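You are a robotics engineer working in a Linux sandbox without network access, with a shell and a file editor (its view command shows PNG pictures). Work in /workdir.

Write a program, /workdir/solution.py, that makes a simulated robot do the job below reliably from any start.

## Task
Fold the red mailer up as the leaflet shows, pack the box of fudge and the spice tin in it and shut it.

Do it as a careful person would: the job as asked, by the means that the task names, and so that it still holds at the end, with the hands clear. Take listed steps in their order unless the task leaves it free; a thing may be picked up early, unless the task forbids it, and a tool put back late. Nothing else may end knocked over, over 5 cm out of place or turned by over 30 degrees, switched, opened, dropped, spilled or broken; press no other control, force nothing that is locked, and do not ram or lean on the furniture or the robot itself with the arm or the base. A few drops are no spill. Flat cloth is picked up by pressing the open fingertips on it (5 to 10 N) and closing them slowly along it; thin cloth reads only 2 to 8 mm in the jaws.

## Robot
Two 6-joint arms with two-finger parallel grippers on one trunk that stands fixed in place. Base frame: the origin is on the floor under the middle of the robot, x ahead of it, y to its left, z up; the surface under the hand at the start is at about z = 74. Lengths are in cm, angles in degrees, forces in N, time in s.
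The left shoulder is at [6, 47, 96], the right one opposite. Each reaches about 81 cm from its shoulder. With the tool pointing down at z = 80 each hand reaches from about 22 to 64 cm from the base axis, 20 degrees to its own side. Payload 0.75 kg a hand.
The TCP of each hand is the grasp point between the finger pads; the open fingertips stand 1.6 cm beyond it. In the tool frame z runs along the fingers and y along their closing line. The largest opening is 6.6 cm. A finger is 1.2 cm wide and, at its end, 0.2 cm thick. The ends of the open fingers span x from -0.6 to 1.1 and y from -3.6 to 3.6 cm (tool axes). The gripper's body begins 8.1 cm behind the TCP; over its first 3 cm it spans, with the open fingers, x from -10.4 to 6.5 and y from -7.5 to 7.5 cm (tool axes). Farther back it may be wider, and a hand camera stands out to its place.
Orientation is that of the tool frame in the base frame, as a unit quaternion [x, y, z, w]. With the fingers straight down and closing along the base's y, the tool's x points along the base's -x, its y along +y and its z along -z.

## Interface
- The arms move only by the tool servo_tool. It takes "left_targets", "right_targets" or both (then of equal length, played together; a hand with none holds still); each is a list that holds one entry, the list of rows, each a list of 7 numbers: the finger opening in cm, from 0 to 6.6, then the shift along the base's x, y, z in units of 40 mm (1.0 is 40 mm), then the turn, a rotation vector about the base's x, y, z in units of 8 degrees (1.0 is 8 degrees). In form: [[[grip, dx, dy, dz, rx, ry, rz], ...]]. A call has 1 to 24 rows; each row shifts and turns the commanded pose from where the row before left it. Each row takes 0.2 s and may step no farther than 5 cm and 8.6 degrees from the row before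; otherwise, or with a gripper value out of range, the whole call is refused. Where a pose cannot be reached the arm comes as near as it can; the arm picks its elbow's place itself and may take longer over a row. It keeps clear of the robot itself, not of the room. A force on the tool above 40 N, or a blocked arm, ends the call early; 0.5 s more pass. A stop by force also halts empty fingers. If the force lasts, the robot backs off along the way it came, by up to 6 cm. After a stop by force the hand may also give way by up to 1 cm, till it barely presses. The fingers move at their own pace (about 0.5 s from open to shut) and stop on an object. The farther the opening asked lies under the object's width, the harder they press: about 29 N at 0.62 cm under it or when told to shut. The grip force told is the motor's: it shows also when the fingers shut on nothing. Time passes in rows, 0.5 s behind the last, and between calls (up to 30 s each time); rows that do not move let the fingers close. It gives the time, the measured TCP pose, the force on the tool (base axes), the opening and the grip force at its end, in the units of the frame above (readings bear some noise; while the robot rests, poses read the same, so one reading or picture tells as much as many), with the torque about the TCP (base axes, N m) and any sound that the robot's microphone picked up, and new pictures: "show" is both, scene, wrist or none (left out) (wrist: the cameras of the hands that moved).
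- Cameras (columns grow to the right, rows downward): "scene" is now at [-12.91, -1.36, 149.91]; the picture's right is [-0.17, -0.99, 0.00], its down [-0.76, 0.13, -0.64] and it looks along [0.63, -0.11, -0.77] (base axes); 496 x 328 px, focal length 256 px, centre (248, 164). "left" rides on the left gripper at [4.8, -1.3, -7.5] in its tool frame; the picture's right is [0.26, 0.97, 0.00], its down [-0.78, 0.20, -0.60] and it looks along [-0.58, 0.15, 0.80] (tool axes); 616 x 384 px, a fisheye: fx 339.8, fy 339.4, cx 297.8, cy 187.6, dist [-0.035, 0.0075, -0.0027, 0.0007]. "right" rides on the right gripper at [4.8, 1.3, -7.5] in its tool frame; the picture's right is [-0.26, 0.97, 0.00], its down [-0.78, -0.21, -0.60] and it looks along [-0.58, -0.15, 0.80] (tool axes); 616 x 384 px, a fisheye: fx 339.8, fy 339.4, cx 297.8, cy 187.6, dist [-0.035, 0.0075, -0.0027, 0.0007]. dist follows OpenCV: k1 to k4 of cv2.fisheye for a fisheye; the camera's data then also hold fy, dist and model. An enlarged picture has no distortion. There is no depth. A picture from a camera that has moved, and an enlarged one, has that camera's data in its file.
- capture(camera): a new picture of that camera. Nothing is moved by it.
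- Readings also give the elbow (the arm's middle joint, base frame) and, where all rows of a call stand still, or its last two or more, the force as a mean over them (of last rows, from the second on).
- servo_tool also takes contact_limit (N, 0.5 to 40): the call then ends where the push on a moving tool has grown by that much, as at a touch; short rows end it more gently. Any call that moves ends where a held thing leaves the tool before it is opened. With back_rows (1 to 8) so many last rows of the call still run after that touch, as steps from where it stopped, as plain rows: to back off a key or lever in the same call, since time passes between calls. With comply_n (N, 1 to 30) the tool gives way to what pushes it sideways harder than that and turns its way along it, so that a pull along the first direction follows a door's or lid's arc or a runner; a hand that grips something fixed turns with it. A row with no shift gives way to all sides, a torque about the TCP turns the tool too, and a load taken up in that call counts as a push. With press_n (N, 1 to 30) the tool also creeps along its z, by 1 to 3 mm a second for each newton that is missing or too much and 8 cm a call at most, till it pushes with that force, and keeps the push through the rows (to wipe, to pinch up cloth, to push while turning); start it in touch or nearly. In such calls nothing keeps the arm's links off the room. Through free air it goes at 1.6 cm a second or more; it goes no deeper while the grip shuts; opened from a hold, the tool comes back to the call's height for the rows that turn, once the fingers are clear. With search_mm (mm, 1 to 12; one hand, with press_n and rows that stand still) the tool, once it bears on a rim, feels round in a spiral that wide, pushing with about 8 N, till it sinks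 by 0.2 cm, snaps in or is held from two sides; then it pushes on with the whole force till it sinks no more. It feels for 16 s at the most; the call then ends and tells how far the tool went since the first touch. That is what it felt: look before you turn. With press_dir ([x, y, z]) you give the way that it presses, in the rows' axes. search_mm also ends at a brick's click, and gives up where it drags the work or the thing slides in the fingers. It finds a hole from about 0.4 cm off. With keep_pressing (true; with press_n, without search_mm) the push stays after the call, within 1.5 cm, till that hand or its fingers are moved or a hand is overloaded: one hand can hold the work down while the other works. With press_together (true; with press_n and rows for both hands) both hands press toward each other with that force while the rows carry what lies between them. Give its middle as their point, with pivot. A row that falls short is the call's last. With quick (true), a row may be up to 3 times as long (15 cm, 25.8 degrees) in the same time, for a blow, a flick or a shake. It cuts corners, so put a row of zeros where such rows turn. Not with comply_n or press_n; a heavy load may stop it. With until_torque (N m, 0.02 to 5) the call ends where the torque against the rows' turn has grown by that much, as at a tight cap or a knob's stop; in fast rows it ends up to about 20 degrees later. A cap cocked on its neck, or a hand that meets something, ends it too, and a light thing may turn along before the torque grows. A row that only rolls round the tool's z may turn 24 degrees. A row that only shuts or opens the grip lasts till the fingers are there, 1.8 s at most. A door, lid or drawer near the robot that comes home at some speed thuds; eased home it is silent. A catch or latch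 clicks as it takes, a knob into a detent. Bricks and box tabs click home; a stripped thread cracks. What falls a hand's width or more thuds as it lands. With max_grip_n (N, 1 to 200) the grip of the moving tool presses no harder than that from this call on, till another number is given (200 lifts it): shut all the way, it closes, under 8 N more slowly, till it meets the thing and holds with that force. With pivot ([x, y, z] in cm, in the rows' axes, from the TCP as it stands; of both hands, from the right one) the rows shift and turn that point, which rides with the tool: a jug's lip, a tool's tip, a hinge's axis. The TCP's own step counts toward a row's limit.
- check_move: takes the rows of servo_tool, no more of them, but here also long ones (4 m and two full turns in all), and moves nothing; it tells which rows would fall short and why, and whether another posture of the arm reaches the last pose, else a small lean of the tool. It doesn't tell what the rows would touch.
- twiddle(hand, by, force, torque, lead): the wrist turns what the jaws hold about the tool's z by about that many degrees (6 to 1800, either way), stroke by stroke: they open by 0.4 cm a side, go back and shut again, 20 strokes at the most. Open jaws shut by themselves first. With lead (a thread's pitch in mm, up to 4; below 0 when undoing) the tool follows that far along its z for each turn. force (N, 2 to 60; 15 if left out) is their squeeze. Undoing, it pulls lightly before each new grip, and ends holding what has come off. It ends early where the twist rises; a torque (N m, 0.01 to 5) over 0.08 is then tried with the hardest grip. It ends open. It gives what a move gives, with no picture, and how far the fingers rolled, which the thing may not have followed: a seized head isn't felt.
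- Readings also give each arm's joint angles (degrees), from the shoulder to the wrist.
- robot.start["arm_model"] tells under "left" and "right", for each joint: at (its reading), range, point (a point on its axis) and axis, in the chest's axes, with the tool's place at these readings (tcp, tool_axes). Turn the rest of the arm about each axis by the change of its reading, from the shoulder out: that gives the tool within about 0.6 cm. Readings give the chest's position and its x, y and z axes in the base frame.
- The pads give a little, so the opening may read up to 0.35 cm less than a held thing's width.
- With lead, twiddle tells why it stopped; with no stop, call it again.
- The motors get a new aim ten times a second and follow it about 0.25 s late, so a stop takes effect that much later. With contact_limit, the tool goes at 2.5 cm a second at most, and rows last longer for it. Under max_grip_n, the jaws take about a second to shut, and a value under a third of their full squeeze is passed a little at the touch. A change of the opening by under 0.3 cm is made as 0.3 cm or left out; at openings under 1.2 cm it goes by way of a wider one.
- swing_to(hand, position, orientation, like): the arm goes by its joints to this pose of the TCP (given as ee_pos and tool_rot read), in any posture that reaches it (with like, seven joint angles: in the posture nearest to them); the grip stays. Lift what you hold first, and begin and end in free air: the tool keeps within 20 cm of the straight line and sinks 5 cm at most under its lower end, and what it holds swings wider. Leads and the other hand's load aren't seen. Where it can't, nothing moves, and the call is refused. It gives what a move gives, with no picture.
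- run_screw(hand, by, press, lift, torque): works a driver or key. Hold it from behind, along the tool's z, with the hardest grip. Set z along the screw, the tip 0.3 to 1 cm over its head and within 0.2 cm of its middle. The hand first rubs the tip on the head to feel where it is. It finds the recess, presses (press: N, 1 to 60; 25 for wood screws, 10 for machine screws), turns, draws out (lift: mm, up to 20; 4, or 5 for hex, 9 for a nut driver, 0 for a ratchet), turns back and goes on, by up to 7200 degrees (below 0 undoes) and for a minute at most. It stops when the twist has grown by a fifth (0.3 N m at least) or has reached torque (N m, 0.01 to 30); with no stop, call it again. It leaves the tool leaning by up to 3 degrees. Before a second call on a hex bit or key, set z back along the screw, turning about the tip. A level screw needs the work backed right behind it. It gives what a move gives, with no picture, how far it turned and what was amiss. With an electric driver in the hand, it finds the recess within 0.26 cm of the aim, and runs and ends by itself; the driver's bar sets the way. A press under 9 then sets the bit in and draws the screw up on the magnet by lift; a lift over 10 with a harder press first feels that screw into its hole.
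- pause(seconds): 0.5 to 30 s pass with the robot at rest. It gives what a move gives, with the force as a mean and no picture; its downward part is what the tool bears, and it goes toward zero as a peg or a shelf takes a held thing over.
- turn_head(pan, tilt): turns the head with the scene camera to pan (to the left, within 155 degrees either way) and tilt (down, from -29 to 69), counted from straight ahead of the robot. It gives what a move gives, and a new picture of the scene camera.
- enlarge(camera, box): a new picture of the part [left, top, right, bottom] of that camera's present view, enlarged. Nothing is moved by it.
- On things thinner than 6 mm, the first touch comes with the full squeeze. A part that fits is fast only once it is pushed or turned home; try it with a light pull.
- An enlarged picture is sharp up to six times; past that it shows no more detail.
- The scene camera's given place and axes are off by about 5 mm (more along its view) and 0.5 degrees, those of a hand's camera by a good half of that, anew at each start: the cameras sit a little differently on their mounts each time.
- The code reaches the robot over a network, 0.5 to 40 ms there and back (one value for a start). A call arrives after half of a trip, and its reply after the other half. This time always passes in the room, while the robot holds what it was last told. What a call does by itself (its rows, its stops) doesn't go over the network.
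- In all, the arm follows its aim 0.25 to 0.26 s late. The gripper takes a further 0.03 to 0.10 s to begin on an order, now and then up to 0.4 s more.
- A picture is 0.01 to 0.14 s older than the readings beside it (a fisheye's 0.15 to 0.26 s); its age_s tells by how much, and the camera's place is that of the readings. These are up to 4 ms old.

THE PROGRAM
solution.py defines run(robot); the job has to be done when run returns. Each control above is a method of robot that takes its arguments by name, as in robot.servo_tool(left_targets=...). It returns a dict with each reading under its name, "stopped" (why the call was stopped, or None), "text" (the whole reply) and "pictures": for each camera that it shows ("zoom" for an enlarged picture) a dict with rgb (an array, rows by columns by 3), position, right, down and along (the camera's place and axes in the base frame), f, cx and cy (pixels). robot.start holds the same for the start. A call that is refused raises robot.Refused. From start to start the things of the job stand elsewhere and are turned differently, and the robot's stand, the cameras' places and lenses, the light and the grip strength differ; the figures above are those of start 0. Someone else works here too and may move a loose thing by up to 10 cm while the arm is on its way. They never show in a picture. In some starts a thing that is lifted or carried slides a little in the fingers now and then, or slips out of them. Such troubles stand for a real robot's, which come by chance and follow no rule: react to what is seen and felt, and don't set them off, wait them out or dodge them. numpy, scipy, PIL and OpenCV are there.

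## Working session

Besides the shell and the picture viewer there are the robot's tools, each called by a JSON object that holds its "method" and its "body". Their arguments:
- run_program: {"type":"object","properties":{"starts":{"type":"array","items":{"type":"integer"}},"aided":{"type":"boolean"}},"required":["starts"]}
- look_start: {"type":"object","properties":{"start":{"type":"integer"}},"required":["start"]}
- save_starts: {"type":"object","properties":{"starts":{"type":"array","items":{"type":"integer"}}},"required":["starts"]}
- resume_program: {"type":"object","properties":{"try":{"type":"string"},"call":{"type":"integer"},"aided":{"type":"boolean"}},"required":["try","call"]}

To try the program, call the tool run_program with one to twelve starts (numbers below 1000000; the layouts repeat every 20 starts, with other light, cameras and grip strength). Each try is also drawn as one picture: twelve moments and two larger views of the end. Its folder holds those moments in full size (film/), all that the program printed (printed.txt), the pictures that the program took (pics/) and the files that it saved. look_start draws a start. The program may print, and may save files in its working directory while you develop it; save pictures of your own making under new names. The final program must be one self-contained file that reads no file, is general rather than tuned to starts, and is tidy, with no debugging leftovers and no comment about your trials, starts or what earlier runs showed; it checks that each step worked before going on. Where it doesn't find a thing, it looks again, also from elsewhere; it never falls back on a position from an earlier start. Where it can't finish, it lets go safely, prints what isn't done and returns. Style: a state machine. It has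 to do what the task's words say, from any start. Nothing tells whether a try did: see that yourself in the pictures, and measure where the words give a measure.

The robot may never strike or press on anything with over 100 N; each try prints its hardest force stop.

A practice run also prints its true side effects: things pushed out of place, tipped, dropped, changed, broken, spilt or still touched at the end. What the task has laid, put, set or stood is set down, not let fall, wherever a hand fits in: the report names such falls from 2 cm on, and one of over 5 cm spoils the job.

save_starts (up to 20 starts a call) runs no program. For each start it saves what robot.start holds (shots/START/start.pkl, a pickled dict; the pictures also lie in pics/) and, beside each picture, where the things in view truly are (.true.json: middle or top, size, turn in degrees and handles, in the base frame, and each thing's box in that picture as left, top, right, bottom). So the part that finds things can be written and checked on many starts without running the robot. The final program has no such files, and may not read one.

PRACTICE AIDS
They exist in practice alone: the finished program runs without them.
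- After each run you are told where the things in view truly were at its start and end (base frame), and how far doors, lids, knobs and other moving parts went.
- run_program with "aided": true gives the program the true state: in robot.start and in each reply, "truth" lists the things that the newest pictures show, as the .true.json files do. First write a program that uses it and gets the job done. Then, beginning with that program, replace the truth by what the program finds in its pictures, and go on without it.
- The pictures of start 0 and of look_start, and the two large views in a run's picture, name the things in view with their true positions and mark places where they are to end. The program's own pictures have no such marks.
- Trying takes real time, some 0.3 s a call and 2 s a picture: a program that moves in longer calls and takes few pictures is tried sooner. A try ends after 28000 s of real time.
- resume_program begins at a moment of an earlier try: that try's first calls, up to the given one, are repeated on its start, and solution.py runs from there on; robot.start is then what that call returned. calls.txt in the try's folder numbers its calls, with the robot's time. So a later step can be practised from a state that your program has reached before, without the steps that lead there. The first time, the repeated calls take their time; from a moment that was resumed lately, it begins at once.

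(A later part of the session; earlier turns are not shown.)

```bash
        for opening in (2.6, 1.8, 1.2):
            self.rig.line(hand, side_foot(m, side, opening), step=0.1)
        self.note("rolled")

    def seat_wall(self, side, heard):
        """Drag a rolled inner wall down between the pads till its tabs click; heard counts the clicks before the roll."""
        hand = HAND_OF[side]
        rig, arm = self.rig, self.rig[hand]
        for squeeze in (8, 12, 16, 6, 12):
            if rig.clicks > heard:
                break
            rig.line(hand, moved(arm.pose, 0, 1.4), moved(arm.pose, (TABLE + 2.2 - arm.tips[2]) * UP, 1.4), step=0.4)
            rig.follow({hand: [moved(arm.target, 0, SHUT)]}, settle=6, max_grip_n=squeeze)
            self.note("squeezed")
            rig.line(hand, moved(arm.target, (1.4 + 0.07 * squeeze) * (0.2 * toward_shoulder(hand, arm.tips) - UP)), step=0.3)
            self.note("dragged")
        if rig.clicks == heard:
            raise Trouble(f"the tabs of the {hand} wall did not click")
        self.expect({f"{name} {side}": 90.0 for name in ("outer", "top", "inner", "front ear", "back ear")} | {"front": 89.0, "back": 89.0})
EOF
cat > src/j_pack.py <<'EOF'


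# --------------------------------------------------------------------------
# Picking the goods up and setting them down
# --------------------------------------------------------------------------
Grasp = namedtuple("Grasp", "hand item pitch")


def item_points(item):
    outline = np.array([a + (b - a) * f for a, b, _ in outline_edges(item.goods.outline)
                        for f in np.arange(0, 1, 1 / np.ceil(np.linalg.norm(b - a)))])
    return item.p + np.concatenate([np.c_[outline, np.full(len(outline), z * item.goods.height)] for z in (-0.5, 0.5)]) @ item.R.T


def holding(held, goal, unpitch=0.0):
    """The hand's pose that brings a held item to a goal."""
    R = goal.R @ rot_y(unpitch) @ held.R.T
    return goal.p - R @ held.p, R, SHUT


def from_shoulder(hand, point):
    return np.linalg.norm((point - SHOULDER[hand])[..., :2], axis=-1)


class Packing(Moves):
    """Moves on the fudge and the tin."""

    def __init__(self, rig):
        super().__init__(rig)
        self.items, self.carrier = {}, None

    def others(self, item):
        return [other for goods, other in self.items.items() if goods is not item.goods]

    def sight(self, goods, near, radius):
        """Look for one of the goods round a point with the scene camera."""
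        camera = self.eyes.zoom(np.array([*near[:2], TABLE]), radius + 6)
        item = find_item(camera, goods, (*near[:2], radius))
        return item and (fit_item(camera, item, [0.8, 0.8, 0, 0, 0, 8]) or item)

    def search(self, wanted):
        """Search the table for some goods with the scene camera, the hands aside, and then with the hands' cameras."""
        raised = {hand: moved(pose, [2.0, 20.0 * MIRROR[hand], 8.0]) for hand, pose in ASIDE.items()}
        for poses, cameras in ((ASIDE, ["scene"]), (raised, ["scene", *HANDS])):
            self.rig.travel(poses)
            for name in cameras:
                camera = self.eyes.zoom(np.array([38.0, 0.0, TABLE]), 42) if name == "scene" else self.eyes.hand(name)
                for goods in wanted:
                    item = find_item(camera, goods)
                    item = item and (self.sight(goods, item.p, 5.0) or (item if name in HANDS else None))
                    print("   search", name, goods.name, item and (f1(item.p), f1(item.yaw)))  # dev
                    if item:
                        self.items[goods] = item
                wanted = [goods for goods in wanted if goods not in self.items]
                if not wanted:
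                    return
        raise Trouble("did not find the " + " or the ".join(goods.name for goods in wanted))

    def sight_from(self, hand, item, radius):
        """Look for an item with a hand's camera, which also tells the hand's height; the item's turn changes as little as it can."""
        camera = self.eyes.hand(hand)
        seen = find_item(camera, item.goods, (*item.p[:2], radius))
        seen = seen and fit_item(camera, seen, [0.8, 0.8, 0.6, 0, 0, 8])
        if seen is None:
            raise Trouble(f"the {item.goods.name} is not where it was")
        self.rig[hand].base[2] += item.p[2] - seen.p[2]
        print("   height corrected by", f1(item.p[2] - seen.p[2], 2))  # dev
        return Item.lying(item.goods, *seen.p[:2], item.yaw + (wrap(seen.yaw - item.yaw, 180) if item.goods is FUDGE else 0))

    def finger_room(self, hand, item, pitch):
        """How far a hand that takes an item keeps from everything else; below 0 where it cannot reach."""
        pose = grasp_at(item, pitch)
        if not self.rig[hand].can_reach([pose, moved(pose, 4 * UP), moved(pose, 9 * UP)], 4):
            return -1.0
        return min([self.mailer.clearance([pose, moved(pose, 5 * UP)]) - 1.0, self.room.gap(hand_cloud(pose)) - 0.5]
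                   + [distance_to_hand(item_points(other), pose) for other in self.others(item)])

    def plan_grasp(self, item, hands=HANDS, pitches=(PITCH, 20.0, 27.0)):
        """The best way to take an item, which is turned to suit it, or None."""
        options = []
        for hand in hands:
            for turn in range(0, 360, 180 if item.goods is FUDGE else 15):
                turned = item.changed(np.array([0, 0, 0, 0, 0, turn]))
                for pitch in pitches:
                    room = self.finger_room(hand, turned, pitch)
                    if room > 0.3:
                        ease = joint_margin(self.rig[hand].joints(*grasp_at(turned, pitch)[:2]))
                        options.append((min(room, 2.0) + min(ease, 30) / 20 - pitch / 7, Grasp(hand, turned, pitch)))
                        break
        return max(options, key=lambda option: option[0])[1] if options else None

    def lies_safely(self, item, keep_out=None):
        """Whether an item would lie well on the table, clear of the other one and of some map cells."""
        points = item_points(item)
        return (self.room.past_edge(points).max() < -2.0 and self.room.gap(points) > 2.5 and (keep_out is None or keep_out(points).min() > 3.0)
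                and all(np.linalg.norm(points[:, None] - item_points(other), axis=-1).min() > 3.5 for other in self.others(item)))

    def find_spot(self, grasp, taker, pitches, keep_out=None):
        """The nearest place to set a grasped item down from which the hand `taker` can take it again, or None."""
        hand, item, pitch = grasp
        spots = np.stack(np.meshgrid(MAP_X[::4], MAP_Y[::4], [TABLE]), -1).reshape(-1, 3)
        spots = spots[(self.room.past_edge(spots) < -4.5) & (from_shoulder(hand, spots) < 60) & (from_shoulder(taker, spots) < 59)]
        for spot in sorted(spots, key=lambda spot: np.linalg.norm(spot - item.p)):
            away = np.degrees(np.arctan2(*(spot - SHOULDER[hand])[1::-1]))
            for turn in (0, 30, -30, 60, -60):
                placed = Item.lying(item.goods, *spot[:2], away + turn)
                if self.lies_safely(placed, keep_out) and self.finger_room(hand, placed, pitch) > 1.5 and self.plan_grasp(placed, [taker], pitches):
                    return placed
        return None

    def holds(self, hand, goods):
        return abs(self.rig[hand].width - goods.width + 0.1) < 0.5

    def pick(self, grasp):
        """Take an item off the table; returns it in the tool's axes. Its place is forgotten until it is set down."""
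        hand, item, pitch = grasp
        rig, arm = self.rig, self.rig[hand]
        del self.items[item.goods]
        self.withdraw(OTHER[hand])
        self.come_down({hand: grasp_at(item, pitch)}, above=5.5)
        for radius in (6.0, 1.5, 1.5):
            item = self.sight_from(hand, item, radius)
            off = grasp_at(item, pitch)[0] - arm.pose[0]
            print("   seen", f1(item.p, 2), f1(item.yaw), "off", f1(off, 2))  # dev
            if radius < 2 and abs(off @ item.R[:, 1]) < 0.25:
                break
            rig.line(hand, moved(grasp_at(item, pitch), 2.6 * UP), free=True, settle=1)
        rig.line(hand, moved(grasp_at(item, pitch), 0.5 * UP), step=0.5, free=True)
        self.push_down(hand, 3)
        self.note("on table")
        if arm.tips[2] > TABLE + 1.3:
            raise Trouble(f"a finger came down on the {item.goods.name}")
        rig.line(hand, moved(arm.pose, 0.25 * UP), free=True)
        rig.follow({hand: [moved(arm.target, 0, SHUT)]}, settle=8, max_grip_n=item.goods.squeeze)
        self.note("gripped")
        if not self.holds(hand, item.goods):
            raise Trouble(f"the fingers missed the {item.goods.name}")
        p, R, _ = arm.pose
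        held = Item(item.goods, [(item.p - p) @ R[:, 0], 0.0, PAD[2]], R.T @ item.R)
        self.carrier = hand
        rig.line(hand, moved(arm.target, 1.5 * UP), moved(arm.target, 3.2 * UP), free=True, carrying=True)
        return held

    def in_hand(self, hand, held):
        """The held item's place in the tool's axes as the hand's camera shows it."""
        camera = in_axes(self.eyes.hand(hand), *self.rig[hand].pose[:2])
        if not self.holds(hand, held.goods):
            raise Trouble(f"the {held.goods.name} slipped out of the fingers")
        seen = fit_item(camera, held, [0.7, 0.1, 0.3, 1.0, 7.0, 1.5])
        print("   in hand", f1(held.p, 2), "->", seen and (f1(seen.p, 2), f1(to_rotvec(held.R.T @ seen.R))))  # dev
        return seen or held

    def set_down(self, hand, *way):
        """Lower a held item along some poses and then till it rests, and let go."""
        rig, arm = self.rig, self.rig[hand]
        if way:
            rig.line(hand, *way, step=0.6, carrying=True)
        self.push_down(hand, 3)
        self.note("set down")
        self.carrier = None
        rig.follow({hand: [moved(arm.target, 0, min(OPEN, arm.width + 0.8))]}, settle=3, max_grip_n=200)

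    def transfer(self, grasp, spot):
        """Take an item, carry it low over the table and set it down at a spot."""
        hand = grasp.hand
        held = self.pick(grasp)
        pose = holding(held, spot)
        self.rig.follow({hand: self.route(hand, moved(pose, 3.4 * UP))}, free=True, carrying=True)
        if not self.holds(hand, spot.goods):
            raise Trouble(f"the {spot.goods.name} slipped out of the fingers")
        self.set_down(hand, moved(pose, 0.6 * UP))
        self.items[spot.goods] = spot
        self.let_go(hand, OPEN)
        self.note("transferred")

    def draw_near(self, item):
        """Hook two fingertips behind an item that lies too far off to take, and draw it within reach."""
        hand = min(HANDS, key=lambda hand: from_shoulder(hand, item.p))
        back, margin = toward_shoulder(hand, item.p), min(-self.room.past_edge(item.p), 6.0) - 0.5
        for length in (4.0, 6.0, 8.0, 10.0, 12.0, 15.0):
            for turn in (0, 15, -15, 30, -30, 45, -45):
                way = rot_z(turn) @ back
                end = Item(item.goods, item.p + length * way, item.R)
                R = hand_frame(38 * back, np.cross(UP, way), back)
                behind = tips_at(item.p - 0.15 * UP - (((item.p - item.corners) @ way).max() + 2.0) * way, R, 3.0)
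                if (from_shoulder(hand, end.p) < (58.0 if item.goods is FUDGE else 63.0) and -self.room.past_edge(end.p) > margin
                        and self.rig[hand].can_reach([behind, moved(behind, 8 * UP)]) and self.room.gap(hand_cloud(behind)) > 0.3
                        and all(np.linalg.norm(other.p - end.p) > 10.0 for other in self.others(item))):
                    del self.items[item.goods]
                    self.withdraw(OTHER[hand])
                    self.come_down({hand: behind}, above=0.3, height=82.0)
                    self.rig.line(hand, moved(behind, (length + 1.2) * way), moved(behind, length * way), step=0.5)
                    self.note("drawn")
                    self.withdraw(hand)
                    self.search([item.goods])
                    return
        raise Trouble(f"the {item.goods.name} is out of reach")

    def shift(self, item, keep_out):
        """One step toward having an item clear of some map cells and easy to take: straight there, or by way of the other hand."""
        grasps = sorted(filter(None, (self.plan_grasp(item, [hand]) for hand in HANDS)), key=lambda grasp: grasp.pitch)
        options = [(grasp, grasp.hand, [PITCH], keep_out) for grasp in grasps] + [(grasp, OTHER[grasp.hand], [PITCH, 20.0], None) for grasp in grasps]
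        for grasp, *wish in options:
            spot = self.find_spot(grasp, *wish)
            if spot:
                print("   shift", item.goods.name, grasp.hand, grasp.pitch, f1(item.p), "to", f1(spot.p), f1(spot.yaw), "for", wish[0])  # dev
                return self.transfer(grasp, spot)
        return self.draw_near(item)

    def pack(self, grasp):
        """Take an item, carry it over the side wall and set it down in the box."""
        hand, goods = grasp.hand, grasp.item.goods
        rig, arm, (U, V, _) = self.rig, self.rig[hand], self.mailer.axes.T
        held = self.in_hand(hand, self.pick(grasp))
        unpitch = next((a for a in (0, 5, 10, 15, 20, 25) for pose in [holding(held, packed(self.mailer, goods), a)]
                        if arm.can_reach([pose, moved(pose, 7 * UP)]) and pose[1][:, 2] @ V < sind(19)), 0)

        def over(back, height):
            return moved(holding(held, packed(self.mailer, goods, back), unpitch), height * UP)

        beside = moved(over(2.0, 7.3), (17 * MIRROR[hand] - PACKED[goods][0]) * U)
        rig.follow({hand: self.route(hand, beside)}, free=True, carrying=True)
        rig.line(hand, over(2.0, 7.3), step=2.0, free=True, carrying=True)
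        self.look(hand, loose={"lid": 4, "back": 1.5})
        held = self.in_hand(hand, held)
        self.set_down(hand, over(0.0, 7.3), over(0.0, 0.3), moved(over(0.0, 0.2), -0.6 * U * (goods is TIN)))
        inward = np.sign(PACKED[goods][2]) * U
        rig.line(hand, moved(arm.pose, 3.0 * UP + 0.45 * inward), moved(arm.pose, 8.5 * UP + 1.2 * inward - V), free=True)
        self.note("packed")
EOF
cat > src/k_lid.py <<'EOF'


# --------------------------------------------------------------------------
# Shutting the lid
# --------------------------------------------------------------------------
class Closing(Moves):
    """Moves on the lid, its wings and its flap."""

    def hold_lid(self, side):
        """Pinch the standing lid from the side, over its flat wing."""
        hand = HAND_OF[side]
        ready, near, *hold = wing_sweep(self.mailer, side, ((8.5, 2.5, 5.0), (-1.8, 2.5, 5.0), (-1.8, 0.8, 1.6), (-1.8, 0.0, SHUT)))
        self.travel({hand: ready})
        self.rig.line(hand, near, step=1.5, free=True)
        self.rig.line(hand, *hold, step=0.5, settle=4, max_grip_n=200)
        self.note("lid held")
        self.check_pinch(hand, "the lid", 1)

    def fold_wing(self, side, last):
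        """Sweep a wing over toward the lid, up to a last step."""
        hand = HAND_OF[side]
        ready, *sweep = wing_sweep(self.mailer, side, ((8.0, -2.8, 1.5), *SWEEP[:-1], last))
        self.travel({hand: ready})
        self.rig.line(hand, sweep[0], step=1.5, free=True)
        self.rig.follow({hand: through(sweep[:-1], 0.8)})
        self.rig.line(hand, sweep[-1], step=0.5, settle=4, max_grip_n=200)
        self.expect({"wing " + side: 170.0})
        self.note("wing pinched")

    def leave_lid(self, side, *steps):
        self.rig.line(HAND_OF[side], *wing_sweep(self.mailer, side, steps), step=0.9, free=True)
        self.expect({"wing " + side: min(self.mailer.angles["wing " + side], 94.0)})
        self.note("lid left")

    def fold_flap(self):
        """With the lid held: sweep the flap over and keep it and the lid in a wedge."""
        beside, *sweep = flap_sweep(self.mailer)
        self.travel({"left": beside})
        self.rig.line("left", sweep[0], step=1.5, free=True)
        for part in (sweep[:4], sweep[3:5], sweep[4:], [sweep[-1], wedge(self.mailer, self.mailer.angles["lid"])]):
            self.rig.follow({"left": through(part, 0.8)}, settle=1)
        self.expect({"flap": FLAP_ANGLE - 3})
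        self.note("flap")

    def hold_wall_top(self):
        self.come_down({"right": wall_top(self.mailer)}, above=0.5)
        self.rig.press("right", 5)
        self.rig.press("right", 16, keep_pressing=True)
        self.note("wall top held")

    def lower_lid(self):
        """Lower the lid in the wedge till the flap is behind the front wall, and push it on down."""
        m = self.mailer
        for angles in (np.arange(m.angles["lid"] + 4, 30, 4), np.arange(32, 50, 4), np.arange(51, 64, 3)):
            self.rig.follow({"left": [wedge(m, angle) for angle in angles]})
            self.note("lowering")
        for steps in (((66, 4.9, -14), (72, 5.7, -8)), ((80, 6.4, 0), (88, 6.8, 6))):
            self.rig.line("left", *[on_lid(m, *step) for step in steps], step=0.5)
            self.note("shutting")
        self.rise("left", height=TABLE + 10.5)
        self.expect({"lid": 85.0, "flap": 92.0, "wing L": 90.0, "wing R": 90.0})

    def press_lid(self):
        """Press the lid home near its front edge; returns how high the fingertips then are over the table."""
        arm = self.rig["left"]
        self.come_down({"left": lid_front(self.mailer)}, above=2.2, height=85.0)
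        self.rig.line("left", moved(arm.target, -2.0 * UP), step=0.3)
        self.push_down("left", 6)
        self.push_down("left", 14, rows=10)
        self.rig.call("pause", seconds=15)
        self.note("pressed")
        height = arm.tips[2] - TABLE
        self.let_go("left")
        self.expect({"lid": 90.0, "flap": 90.0})
        return height
EOF
cat > src/l_job.py <<'EOF'


# --------------------------------------------------------------------------
# The job as a state machine
# --------------------------------------------------------------------------
ATTEMPTS = 4
STANDING = {"lid": 4, "back": 1.5}


class Job(Folding, Packing, Closing):
    """Each state starts and ends with the hands free, checks its own result and names the next state."""

    def survey(self):
        """find the mailer and the goods"""
        for pan in (3, 28, -22):
            blank = find_mailer(self.eyes.turn_head(pan, 54), Mailer(35, 10, -90), 180)
            if blank:
                break
        else:
            raise Trouble("did not find the mailer")
        self.mailer = self.eyes.calibrate(blank, ASIDE)
        self.items = {}
        self.search([FUDGE, TIN])
        self.rig.travel(ASIDE)
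        self.room = Room(self.eyes.scene(), self.mailer, self.items.values())
        self.plan = Plan(self.rig, self.room)
        return self.clear_table

    def find_goods(self):
        missing = [goods for goods in PACKED if goods not in self.items]
        if missing:
            self.withdraw(*HANDS)
            self.search(missing)

    def clear_table(self):
        """set the goods aside"""
        self.find_goods()
        keep_out = Distances(self.plan.swept(self.mailer))
        for _ in range(9):
            in_the_way = [item for item in self.items.values() if keep_out(item_points(item)).min() < 1.0]
            if not in_the_way:
                self.withdraw(*HANDS)
                self.look(slack=1.5)
                return self.front_wall
            self.shift(min(in_the_way, key=lambda item: from_shoulder("left", item.p)), keep_out)
        raise Trouble("could not make room for the mailer")

    def front_wall(self):
        """fold the front wall up"""
        self.bring("front wall")
        self.pin(FRONT_PINS[0])
        self.pry("right", FRONT_WALL)
        self.let_go("left")
        self.look(slack=1.2, loose={"front": 8})
        self.pin(FRONT_PINS[1])
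        self.crease("right", FRONT_WALL, FRONT_CREASE, 30)
        self.expect({"front ear L": -12.0, "front ear R": -12.0})
        self.let_go("left")
        self.withdraw("left")
        self.look(slack=1.2, loose={"front": 7, "front ear L": 5, "front ear R": 5})
        if self.mailer.angles["front"] < 70:
            raise Trouble("the front wall did not stay up")
        return self.front_ears

    def front_ears(self):
        """fold the front ears in"""
        if not self.rig["right"].can_reach(front_pinch(self.mailer, "R")):
            self.bring("left front ear")
        self.pinch_front_wall("R")
        for side, stage in (("L", "left front ear"), ("R", "right front ear")):
            self.carry([HAND_OF[OTHER[side]]], stage)
            self.look(slack=1.2, loose={"front": 2, "front ear " + side: 5})
            self.fold_front_ear(side)
            self.release_front_wall(OTHER[side])
        self.rig.call("pause", seconds=3)
        self.carry(["right"], "back ears")
        self.release_front_wall("R")
        self.withdraw(*HANDS)
        self.look(slack=1.2, loose={"front": 3, "front ear L": 5, "front ear R": 5})
        return self.back_ears

    def back_ears(self):
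        """fold the back ears in"""
        for side, hand in reversed(HAND_OF.items()):
            fold = BACK_EARS[side]
            if self.mailer.angles[fold.name] < 80:
                self.bring("back ears")
                self.pin(EAR_PINS[side])
                self.pry(hand, fold)
                self.crease(hand, fold, EAR_CREASE, 3)
                self.let_go(OTHER[hand])
                self.withdraw(*HANDS)
                self.look(slack=1.2, loose={fold.name: 10})
                if self.mailer.angles[fold.name] < 80:
                    raise Trouble("a back ear did not stay in")
        return self.left_side

    def left_side(self):
        """fold the back wall and the left wall"""
        if self.mailer.angles["back"] < 25:
            self.bring("back ears")
            self.pinch_back_ears(FIRST_PINCHES)
            self.turn_back_wall(HANDS, BACK_HALFWAY, 8, BACK_HALFWAY + 1)
            self.carry(HANDS, "left side")
            self.let_go("left", 2.4)
            self.look(slack=1.2, loose={"back": 4})
        else:
            self.bring("left side")
        self.pinch_back_ears({"L": SECOND_PINCH})
        self.let_go("right", 2.4)
        self.come_down({"right": astride(self.mailer, "R", CARD, 3.0, 0.4)}, above=0.5)
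        self.push_down("right", 5)
        self.push_down("right", 18, keep_pressing=True)
        self.note("astride")
        self.turn_back_wall(["left"], 89, 1.3, 64)
        self.clamp_ears()
        self.let_go("left", 2.4, 88.0)
        self.expect({"back ear L": 97.0})
        heard = self.rig.clicks
        self.raise_side("L")
        self.roll_side("L")
        self.seat_wall("L", heard)
        self.let_go("right", 2.4)
        self.let_go("left", 2.4)
        self.expect({"front ear R": 99.0, "back ear R": 97.0})
        self.withdraw(*HANDS)
        self.look(slack=1.5, loose=STANDING)
        return self.right_side

    def right_side(self):
        """fold the right wall"""
        self.bring("right side")
        self.come_down({"left": wall_pinch(self.mailer, "L", 0.8, 2.6)}, above=0.3, height=84.0)
        self.rig.line("left", wall_pinch(self.mailer, "L", 0.8, 1.5), step=0.3)
        self.clamp("left")
        self.check_pinch("left", "the left wall", 3)
        heard = self.rig.clicks
        self.raise_side("R")
        self.roll_side("R")
        self.let_go("left", 2.4)
        self.seat_wall("R", heard)
        self.let_go("right", 2.4)
        self.withdraw(*HANDS)
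        self.look(slack=1.5, loose=STANDING)
        return self.pack_goods

    def in_box(self, item):
        return (np.abs((item.p - self.mailer.at(0, 0)) @ self.mailer.axes)[:2] < [7.0, 4.0]).all()

    def pack_goods(self):
        """pack the fudge and the tin"""
        self.find_goods()
        for _ in range(8):
            waiting = [self.items[goods] for goods in PACKED if not self.in_box(self.items[goods])]
            if not waiting:
                return self.shut_lid
            grasp = self.plan_grasp(waiting[0], pitches=(PITCH, 20.0))
            if grasp is None:
                self.shift(waiting[0], Distances(grown(footprint(self.mailer.corners()), 6.0)))
                continue
            inside = {goods: self.mailer.axes.T @ (item.p - self.mailer.at(0, 0)) for goods, item in self.items.items() if self.in_box(item)}
            self.bring("pack " + grasp.hand)
            for goods, spot in inside.items():
                self.items[goods] = Item(goods, self.mailer.at(*spot), self.items[goods].R)
            goods = grasp.item.goods
            self.pack(grasp)
            self.withdraw(grasp.hand)
            self.look(slack=1.2, loose=STANDING)
            self.items[goods] = packed(self.mailer, goods)
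        raise Trouble("could not pack the goods")

    def shut_lid(self):
        """fold the wings and the flap in and shut the lid"""
        self.bring("lid")
        self.hold_lid("L")
        self.look(loose=STANDING)
        self.fold_wing("R", SWEEP[-1])
        self.check_pinch("right", "the right wing", 2)
        self.leave_lid("L", (-1.8, 2.0, 4.0), (8.0, 2.0, 4.0))
        self.look(loose=STANDING)
        self.fold_wing("L", (-2.9, 1.0, 1.2))
        self.leave_lid("L", *SWEEP[7:3:-1], (7.0, 3.0, 5.0))
        self.look(loose=STANDING)
        self.fold_flap()
        self.leave_lid("R", *SWEEP[8:3:-1], (7.0, 3.0, 5.0))
        self.look(loose=STANDING)
        self.hold_wall_top()
        self.lower_lid()
        self.let_go("right")
        self.withdraw("right")
        self.look(slack=1.2, loose={"lid": 6})
        return self.press_home

    def press_home(self):
        """press the lid home"""
        if self.press_lid() > 7.4:
            raise Trouble("the lid did not go down")
        self.withdraw(*HANDS)
        self.look(slack=1.2, loose={"lid": 6})
        if self.mailer.angles["lid"] < 84:
            raise Trouble("the lid did not stay down")
        return None

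    def let_everything_go(self):
        """Set down what is carried, open the fingers and take the hands away."""
        if self.carrier and self.rig[self.carrier].width > 3.0:
            self.push_down(self.carrier, 3, rows=24)
            self.set_down(self.carrier)
        self.carrier = None
        for hand in HANDS:
            self.let_go(hand, min(OPEN, self.rig[hand].width + 1.6), 86.0)
        if self.room:
            self.withdraw(*HANDS)

    def recover(self):
        """After a trouble: free the hands and see how things lie now."""
        try:
            self.let_everything_go()
            if self.room:
                self.look(slack=2.0, loose={name: 8 for name, angle in self.mailer.angles.items() if 0 < angle and abs(angle - 90) > 1.5})
        except Trouble as trouble:
            print(f"Trouble while letting go: {trouble}.")

    def run(self):
        state, failures = self.survey, 0
        while state:
            try:
                state, failures = state(), 0
            except Trouble as trouble:
                print(f"Trouble at '{state.__doc__}': {trouble}.")
                failures += 1
                self.recover()
                if failures == ATTEMPTS:
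                    print(f"Not done: {state.__doc__}, and all that follows.")
                    return
        print("The mailer is folded, packed and shut.")


def run(robot):
    Job(Rig(robot)).run()
EOF
python3 dev/t_plan.py 1 3 7 13
```

```text
1 32,6,-45[2.0] 30,6,-90[0.9] 30,6,-90[0.9] 30,6,-90[1.1] 36,4,-85[2.0] 36,8,-85[2.0] 36,8,-85[2.0] 36,0,-85[2.0] 36,0,-90[2.0] 2.1s 0.2s [-1.5, -10.9]
3 37,6,-70[2.0] 37,6,-85[2.0] 37,6,-85[2.0] 35,4,-90[2.0] 35,4,-90[1.9] 35,12,-85[1.5] 35,12,-85[2.0] 35,0,-85[2.0] 35,0,-90[2.0] 1.6s 0.2s [-13.9, -1.0]
7 33,6,-50[2.0] 34,6,-95[2.0] 34,6,-85[2.0] 34,6,-95[2.0] 36,6,-85[2.0] 36,6,-85[2.0] 36,6,-85[2.0] 36,0,-85[2.0] 36,0,-90[2.0] 0.9s 0.2s [-1.0, -6.0]
13 33,6,-50[2.0] 34,6,-95[2.0] 34,6,-85[2.0] 34,6,-95[2.0] 36,6,-85[2.0] 36,6,-85[2.0] 36,6,-85[2.0] 36,0,-85[2.0] 36,0,-90[2.0] 0.9s 0.1s [1.5, 2.7]
```

```bash
cd /workdir && ls && wc -l src/*.py dev/*.py && cat src/a_core.py src/b_arms.py
```

```text
__pycache__
dev
geo0.py
pics
runs
shots
solution.py
src
start0
   217 src/a_core.py
   226 src/b_arms.py
   136 src/c_model.py
   216 src/d_calib.py
   208 src/d_sight.py
    80 src/e_eyes.py
   201 src/f_poses.py
   158 src/g_plan.py
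   216 src/h_moves.py
   197 src/i_fold.py
   229 src/j_pack.py
    75 src/k_lid.py
   240 src/l_job.py
    28 dev/aid.py
    42 dev/aid2.py
    48 dev/cal1.py
    46 dev/cal2.py
     9 dev/cal3.py
    11 dev/cal4.py
    28 dev/e1.py
    41 dev/e10.py
     6 dev/e11.py
    23 dev/e12.py
    37 dev/e13.py
    17 dev/e14.py
    37 dev/e15.py
    11 dev/e16.py
    24 dev/e2.py
    33 dev/e20.py
    20 dev/e3.py
    22 dev/e4.py
    38 dev/e5.py
    31 dev/e6.py
    35 dev/e7.py
    29 dev/e8.py
    55 dev/e9.py
    67 dev/fake.py
    40 dev/feas.py
    26 dev/feas2.py
    29 dev/feas3.py
     5 dev/fit1.py
    38 dev/fit2.py
    44 dev/fit3.py
    26 dev/fk2.py
    20 dev/gr.py
    34 dev/kin.py
    83 dev/lib0.py
    62 dev/model.py
    12 dev/mont.py
    28 dev/off.py
    20 dev/rect.py
    10 dev/t_plan.py
    22 dev/t_room.py
    17 dev/t_sight.py
    14 dev/t_terms.py
    17 dev/top.py
    17 dev/top2.py
    17 dev/views.py
    19 dev/watchdog.py
  3737 total
import re
from collections import namedtuple
from functools import lru_cache

import cv2
import numpy as np
from scipy.spatial.transform import Rotation

# --------------------------------------------------------------------------
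# Geometry (cm and degrees throughout)
# --------------------------------------------------------------------------
TABLE = 74.0
UP = np.array([0.0, 0.0, 1.0])
HANDS = ("left", "right")


class Trouble(Exception):
    """A step did not go as planned."""


def unit(v):
    v = np.asarray(v, float)
    return v / np.linalg.norm(v)


def sind(a):
    return np.sin(np.radians(a))


def cosd(a):
    return np.cos(np.radians(a))


def wrap(a, period=360.0):
    return (a + period / 2) % period - period / 2


def rot_x(a):
    c, s = cosd(a), sind(a)
    return np.array([[1, 0, 0], [0, c, -s], [0, s, c]])


def rot_y(a):
    c, s = cosd(a), sind(a)
    return np.array([[c, 0, s], [0, 1, 0], [-s, 0, c]])


def rot_z(a):
    c, s = cosd(a), sind(a)
    return np.array([[c, -s, 0], [s, c, 0], [0, 0, 1]])


def from_rotvec(w):
    return cv2.Rodrigues(np.radians(np.asarray(w, float)))[0]


def to_rotvec(R):
    return np.degrees(Rotation.from_matrix(R).as_rotvec())


def robust_fit(misfit, x, doubt, widths):
    """Gauss-Newton steps on misfit(x), with x near zero by `doubt` and misfits beyond `widths` counting less.

    Returns x, its weight matrix and the misfits.
    """
    doubt = np.asarray(doubt, float)
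    for width in widths:
        r = misfit(x)
        J = np.column_stack([(misfit(x + 1e-3 * d) - r) / 1e-3 for d in np.diag(doubt)])
        step = np.zeros(len(x))
        for _ in range(6):
            weight = 1 / (1 + ((r + J @ step) / width) ** 2)
            H = J.T @ (weight[:, None] * J) + np.eye(len(x))
            step = -np.linalg.solve(H, J.T @ (weight * r) + x / doubt)
        x = x + step * doubt
    return x, H / np.outer(doubt, doubt), misfit(x)


def tool_frame(z, y):
    """Tool axes with the fingers along z and closing as nearly along y as can be."""
    z = unit(z)
    y = unit(np.asarray(y, float) - z * (z @ y))
    return np.column_stack([np.cross(y, z), y, z])


def steps_between(a, b, step, turn):
    need = max(np.linalg.norm(b[0] - a[0]) / step, np.linalg.norm(to_rotvec(b[1] @ a[1].T)) / turn)
    return max(1, int(np.ceil(need - 1e-6)))


def through(poses, step=1.0, turn=6.0):
    """Poses (p, R, opening) on straight lines through some poses, the first left out."""
    way = []
    for a, b in zip(poses, poses[1:]):
        n, w = steps_between(a, b, step, turn), to_rotvec(b[1] @ a[1].T)
        way += [(a[0] + (b[0] - a[0]) * f, from_rotvec(w * f) @ a[1], a[2] + (b[2] - a[2]) * f) for f in np.arange(1, n + 1) / n]
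    return way


def moved(pose, shift, opening=None):
    return pose[0] + shift, pose[1], pose[2] if opening is None else opening


# --------------------------------------------------------------------------
# Arm kinematics
# --------------------------------------------------------------------------
MIRROR = {"left": -1.0, "right": 1.0}
SHOULDER = {"left": np.array([6.0, 47.0, 96.0]), "right": np.array([6.0, -47.0, 96.0])}
UPPER_ARM = np.array([6.0, 0.0, 30.0])
FOREARM = 30.0
WRIST_TO_TCP = 20.0
FLANGE = np.array([[0.0, 0, 1], [0, 1, 0], [-1, 0, 0]])
JOINT_RANGE = np.array([[-170, 170], [-100, 66], [16, 172], [-168, 168], [9, 121], [-168, 168]], float)


def arm_chain(hand, q):
    """TCP, tool axes, joint axes and a point on each joint axis."""
    s = MIRROR[hand]
    waist = rot_z(s * q[0])
    upper = waist @ rot_y(q[1])
    fore = upper @ rot_y(q[2] - 90)
    rolled = fore @ rot_x(s * q[3])
    bent = rolled @ rot_y(q[4])
    elbow = SHOULDER[hand] + upper @ UPPER_ARM
    wrist = elbow + FOREARM * fore[:, 0]
    axes = np.array([s * UP, waist[:, 1], waist[:, 1], s * fore[:, 0], rolled[:, 1], s * bent[:, 0]])
    points = np.array([SHOULDER[hand], SHOULDER[hand], elbow, wrist, wrist, wrist])
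    return wrist + WRIST_TO_TCP * bent[:, 0], bent @ rot_x(s * q[5]) @ FLANGE, axes, points


def forward(hand, q):
    return arm_chain(hand, q)[:2]


def inverse(hand, p, R):
    """Joint angles for a pose (elbow up, wrist bent forward), or None if it is too far."""
    s = MIRROR[hand]
    w = p - WRIST_TO_TCP * R[:, 2] - SHOULDER[hand]
    a, d = np.linalg.norm(UPPER_ARM), np.linalg.norm(w)
    if not 10.0 < d < a + FOREARM - 0.01:
        return None
    waist = np.degrees(np.arctan2(w[1], w[0]))
    rise = np.degrees(np.arcsin(w[2] / d))
    upper = rise + np.degrees(np.arccos((a * a + d * d - FOREARM**2) / (2 * a * d)))
    fore = rise - np.degrees(np.arccos((FOREARM**2 + d * d - a * a) / (2 * FOREARM * d)))
    shoulder = np.degrees(np.arctan2(UPPER_ARM[2], UPPER_ARM[0])) - upper
    W = (rot_z(waist) @ rot_y(-fore)).T @ R @ FLANGE.T
    wrist = np.degrees([np.arctan2(W[1, 0], -W[2, 0]), np.arccos(np.clip(W[0, 0], -1, 1)), np.arctan2(W[0, 1], W[0, 2])])
    return np.array([s * waist, shoulder, 90 - fore - shoulder, s * wrist[0], wrist[1], s * wrist[2]])


def joint_margin(q):
    """Degrees left to the nearest end of the joints' working ranges."""
    return -99.0 if q is None else float(min((q - JOINT_RANGE[:, 0]).min(), (JOINT_RANGE[:, 1] - q).min()))


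# --------------------------------------------------------------------------
# The shape of a hand, for keeping clear
# --------------------------------------------------------------------------
OPEN, SHUT = 6.6, 0.0
TIP = np.array([0.25, 0.0, 1.6])
PLATFORM_EDGE, PLATFORM_TOP = 17.0, 83.3


def hand_boxes(opening):
    """(low corner, high corner) of the boxes that make up a hand, in tool axes."""
    boxes = [((-2.3, -7.5, -10.2), (2.3, 7.5, -7.6)), ((-12.0, -2.4, -13.5), (-2.3, 2.4, -8.6)),
             ((2.3, -2.6, -10.0), (6.5, 2.6, -7.0)), ((-3.0, -3.0, -23.0), (3.0, 3.0, -10.2))]
    for low, high, half, thick in ((0.4, 1.6, 0.8, 0.45), (-1.4, 0.4, 1.3, 1.05), (-3.2, -1.4, 1.9, 1.7), (-7.6, -3.2, 2.6, 2.3)):
        boxes.append(((0.25 - half, opening / 2, low), (0.25 + half, opening / 2 + thick, high)))
        boxes.append(((0.25 - half, -opening / 2 - thick, low), (0.25 + half, -opening / 2, high)))
    return np.array(boxes)


@lru_cache(maxsize=None)
def hand_points(opening):
    """Points along the edges of a hand's boxes."""
    points = []
    for low, high in hand_boxes(opening):
        grid = np.stack(np.meshgrid(*[np.linspace(a, b, 2 + int((b - a) / 2.2)) for a, b in zip(low, high)]), -1).reshape(-1, 3)
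        points.append(grid[((grid == low) | (grid == high)).sum(1) >= 2])
    return np.concatenate(points)


def hand_cloud(pose):
    return pose[0] + hand_points(round(float(pose[2]), 1)) @ pose[1].T


def distance_to_hand(points, pose):
    """Distance of the nearest of some points from a hand at (p, R, opening); below 0 inside it."""
    boxes = hand_boxes(pose[2])
    local = ((points - pose[0]) @ pose[1])[:, None]
    gap = np.maximum(boxes[:, 0] - local, local - boxes[:, 1])
    return float((np.linalg.norm(np.maximum(gap, 0), axis=-1) + np.minimum(gap.max(-1), 0)).min())


def hands_gap(a, b):
    return min(distance_to_hand(hand_cloud(a), b), distance_to_hand(hand_cloud(b), a))


def platform_gap(pose):
    cloud = hand_cloud(pose)
    return float(np.maximum(cloud[:, 0] - PLATFORM_EDGE, cloud[:, 2] - PLATFORM_TOP).min())


def hand_frame(lean, closing, camera):
    """Tool axes for a hand that leans by the level vector `lean` (degrees), its fisheye on the side `camera`."""
    angle = np.linalg.norm(lean)
    R = tool_frame(-UP * cosd(angle) - np.asarray(lean) / max(angle, 1e-9) * sind(angle), closing)
    return R if R[:, 0] @ camera > 0 else R @ rot_z(180)


def tips_at(point, R, opening=SHUT, finger=None):
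    """The pose with the fingertips' middle at a point, or the pad's tip of the finger on the side `finger`."""
    tip = TIP if finger is None else TIP + [0, np.sign(R[:, 1] @ finger) * opening / 2, 0]
    return point - R @ tip, R, opening


# --------------------------------------------------------------------------
# Moving the soft arms precisely
# --------------------------------------------------------------------------
STICTION = np.array([0.15, 0.96, 0.40, 0.22, 0.27, 0.21])
CREEP = np.array([0.1, 0.04, 0.14, 0.25, 0.4, 0.5])
ROW_SHIFT, ROW_TURN = 4.9, 8.4
BODY_MARGIN = 1.0


def sag(hand, q):
    """How far gravity draws each joint from its aim."""
    _, R, axes, points = arm_chain(hand, q)
    lever = np.cross(-UP, axes)
    upper, fore, tool = lever @ (points[2] - points[1]) / 30, lever @ (points[3] - points[2]) / 30, lever @ R[:, 2]
    return np.array([0, 0.67 * upper[1] + 0.98 * fore[1], 0.35 * fore[2], 0.43 * tool[3], 0.47 * tool[4], 0])


class Arm:
    """One arm: what it was told, where it is, and what its readings are off by."""

    def __init__(self, hand, reading):
        self.hand = hand
        self.zero, self.base, self.tool, self.mount = np.zeros(6), np.zeros(3), np.zeros(3), np.zeros(6)
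        self.lag = np.zeros(6)
        self.sent = (np.array(reading[hand + "_ee_pos"]), Rotation.from_quat(reading[hand + "_tool_rot"]).as_matrix())
        self.time = reading["t"]
        self.read(reading)
        self.grip = min(OPEN, self.width)
        self.goal = self.q.copy()
        self.learn()

    def read(self, reading):
        self.read_pose = (np.array(reading[self.hand + "_ee_pos"]),
                          Rotation.from_quat(reading[self.hand + "_tool_rot"]).as_matrix())
        q = inverse(self.hand, *self.read_pose)
        self.q = np.delete(reading[self.hand + "_joint angles"], 2) if q is None else q
        self.force = np.array(reading[self.hand + "_wrist_force"])
        self.width = reading[self.hand + "_grip_width"]

    def place(self, q):
        """Where the tool truly is when the joints read q."""
        p, R = forward(self.hand, q + self.zero)
        return p + self.base + R @ self.tool, R

    def joints(self, p, R):
        """What the joints read when the tool truly is at a pose, or None."""
        q = inverse(self.hand, p - self.base - R @ self.tool, R)
        return None if q is None else q - self.zero

    def camera(self, picture, q):
        """A picture of this hand's camera, with the camera's true place."""
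        local, (p, R) = shifted(in_axes(picture, *forward(self.hand, q)), self.mount), self.place(q)
        return in_axes(local, -R.T @ p, R.T)

    @property
    def pose(self):
        return *self.place(self.q), self.grip

    @property
    def tips(self):
        p, R, _ = self.pose
        return p + R @ TIP

    @property
    def target(self):
        """Where the tool was last meant to go."""
        return *self.place(self.goal), self.grip

    def learn(self):
        """With the hand in free air: note the offset between commands and the motors' aim."""
        p, R = forward(self.hand, self.q - self.lag - sag(self.hand, self.q))
        self.offset = (p - self.sent[0], self.sent[1].T @ R)

    def halt(self, grip):
        """After a stop, the motors aim at where the arm stands."""
        self.goal, self.grip = self.q.copy(), grip
        self.lag = np.clip(-sag(self.hand, self.q), -STICTION, STICTION)
        self.learn()

    def rest(self, until):
        """Standing joints creep toward their aim."""
        eased = self.lag * np.exp(-CREEP * max(0.0, until - self.time))
        self.goal = self.goal + eased - self.lag
        self.lag, self.time = eased, until

    def solve(self, p, R):
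        q = self.joints(p, R)
        if joint_margin(q) < -2:
            raise Trouble(f"the {self.hand} hand cannot reach {np.round(p, 1)}")
        return q

    def can_reach(self, poses, margin=2.0):
        """Whether the joints and the robot's own body let the hand get to all these poses."""
        for p, R, opening in poses:
            q = self.joints(p, R)
            if joint_margin(q) < margin or platform_gap((*forward(self.hand, q), opening)) < BODY_MARGIN:
                return False
        return True

    def joint_way(self, pose, start=None, step=4.0, turn=7.0):
        """Poses on the way there by the joints."""
        a, b = self.goal if start is None else self.solve(*start[:2]), self.solve(*pose[:2])
        probe = [self.place(a + (b - a) * k / 8) for k in range(9)]
        n = 8 * max(max(np.linalg.norm(y[0] - x[0]) / step, np.linalg.norm(to_rotvec(y[1] @ x[1].T)) / turn)
                    for x, y in zip(probe, probe[1:]))
        n = max(1, int(np.ceil(max(n, np.abs(b - a).max() / 12))))
        return [(*self.place(a + (b - a) * k / n), pose[2]) for k in range(1, n + 1)]

    def aims(self, poses):
        """Commanded poses that lead the joints by their friction; the first only takes up the slack."""
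        joints = [self.solve(*pose[:2]) for pose in poses]
        out = []
        for k, q in enumerate(joints):
            step = q - self.goal
            self.lag = np.where(np.abs(step) > 0.02, -np.sign(step) * STICTION, self.lag)
            for aim in ([self.goal, q] if k == 0 else [q]):
                p, R = forward(self.hand, aim - self.lag - sag(self.hand, aim))
                out.append((p - self.offset[0], R @ self.offset[1].T))
            self.goal = q
        return out


class Rig:
    """Both arms and the cameras."""

    def __init__(self, robot):
        self.robot = robot
        self.reply, self.time = robot.start, robot.start["t"]
        self.arms = {hand: Arm(hand, robot.start) for hand in HANDS}
        self.clicks = 0

    def __getitem__(self, hand):
        return self.arms[hand]

    def call(self, tool, **arguments):
        self.reply = getattr(self.robot, tool)(**arguments)
        self.clicks += sum(line.count("click") for line in self.reply["text"].split("\n") if line.startswith("heard"))
        if "left_ee_pos" in self.reply:
            self.time = self.reply["t"]
            for arm in self.arms.values():
                arm.read(self.reply)
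        return self.reply

    def check(self, ways):
        """Refuse ways that are out of reach or bring the hands into each other."""
        for hand, way in ways.items():
            for pose in way:
                self[hand].solve(*pose[:2])
        limit = min(0.2, hands_gap(self["left"].pose, self["right"].pose) - 0.2)
        for k in range(max(map(len, ways.values()))):
            if hands_gap(*[ways[hand][k] if hand in ways else self[hand].pose for hand in HANDS]) < limit:
                raise Trouble("the hands would meet")

    def follow(self, ways, free=False, settle=0, carrying=False, **options):
        """Lead the hands through lists of true poses (p, R, opening), one pose a row.

        free says that the hands end in free air. Returns why the motion was stopped, or None.
        """
        count = max(map(len, ways.values()))
        ways = {hand: list(way) + [way[-1]] * (count - len(way) + settle) for hand, way in ways.items()}
        self.check(ways)
        aims, grips, rows, steps = {}, {}, {hand: [] for hand in ways}, []
        for hand, way in ways.items():
            self[hand].rest(self.time)
            aims[hand], grips[hand] = self[hand].aims(way), [self[hand].grip] + [pose[2] for pose in way]
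        for k in range(count + settle + 1):
            parts = max(steps_between(self[h].sent, aims[h][k], ROW_SHIFT, ROW_TURN) for h in ways)
            steps += [k] * parts
            for hand in ways:
                arm, (p, R) = self[hand], aims[hand][k]
                row = [grips[hand][k], *((p - arm.sent[0]) / 4 / parts), *(to_rotvec(R @ arm.sent[1].T) / 8 / parts)]
                rows[hand] += [[float(x) for x in row]] * parts
                arm.sent, arm.grip = (p, R), grips[hand][k]
        size, show = int(np.ceil(len(steps) / np.ceil(len(steps) / 24))), options.pop("show", None)
        for first in range(0, len(steps), size):
            batch = {hand + "_targets": [rows[hand][first:first + size]] for hand in ways}
            if show and first + size >= len(steps):
                batch["show"] = show
            reply = self.call("servo_tool", **batch, **options)
            stopped = reply["stopped"] or ("a move fell short" if "out of reach" in reply["text"] else None)
            if stopped:
                row = re.search(r"row (\d+)", stopped)
                done = steps[min(first + (int(row[1]) - 1 if row else 0), len(steps) - 1)]
                for hand in ways:
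                    self[hand].halt(grips[hand][done])
                if "held thing" in stopped and not carrying:
                    done = min(max(1, done - 1), count + settle - 1)
                    return self.follow({hand: way[done:] for hand, way in ways.items()}, free, **options) if done else None
                if "contact_limit" not in options:
                    raise Trouble(stopped)
                break
        for hand in ways:
            arm = self[hand]
            arm.time = self.time
            if free or options.get("press_n"):
                arm.goal = arm.q.copy()
                arm.learn()
        return self.reply["stopped"]

    def line(self, hand, *poses, step=1.0, turn=6.0, **options):
        """Straight lines from pose to pose."""
        return self.follow({hand: through([self[hand].target, *poses], step, turn)}, **options)

    def travel(self, goals, **options):
        """Through free air by the joints."""
        return self.follow({hand: self[hand].joint_way(pose) for hand, pose in goals.items()}, free=True, **options)

    def press(self, hand, force, direction=-UP, rows=6, **options):
        """Creep along a direction until the hand pushes with this force."""
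        arm = self[hand]
        self.call("servo_tool", **{hand + "_targets": [[[float(arm.grip)] + [0.0] * 6] * rows]},
                  press_n=force, press_dir=[float(x) for x in direction], **options)
        arm.goal, arm.time = arm.q.copy(), self.time
        arm.learn()
        return self.reply["stopped"]

    def nudge(self, hand, shift):
        """Move a hand's command by a small step, whatever holds the hand back."""
        arm = self[hand]
        rows = [[float(x) for x in (arm.grip, *(shift / 8), 0, 0, 0)]] * 2
        stopped = self.call("servo_tool", **{hand + "_targets": [rows]})["stopped"]
        arm.sent, arm.goal, arm.time = (arm.sent[0] + shift, arm.sent[1]), arm.q.copy(), self.time
        if stopped:
            arm.halt(arm.grip)
            raise Trouble(stopped)
```

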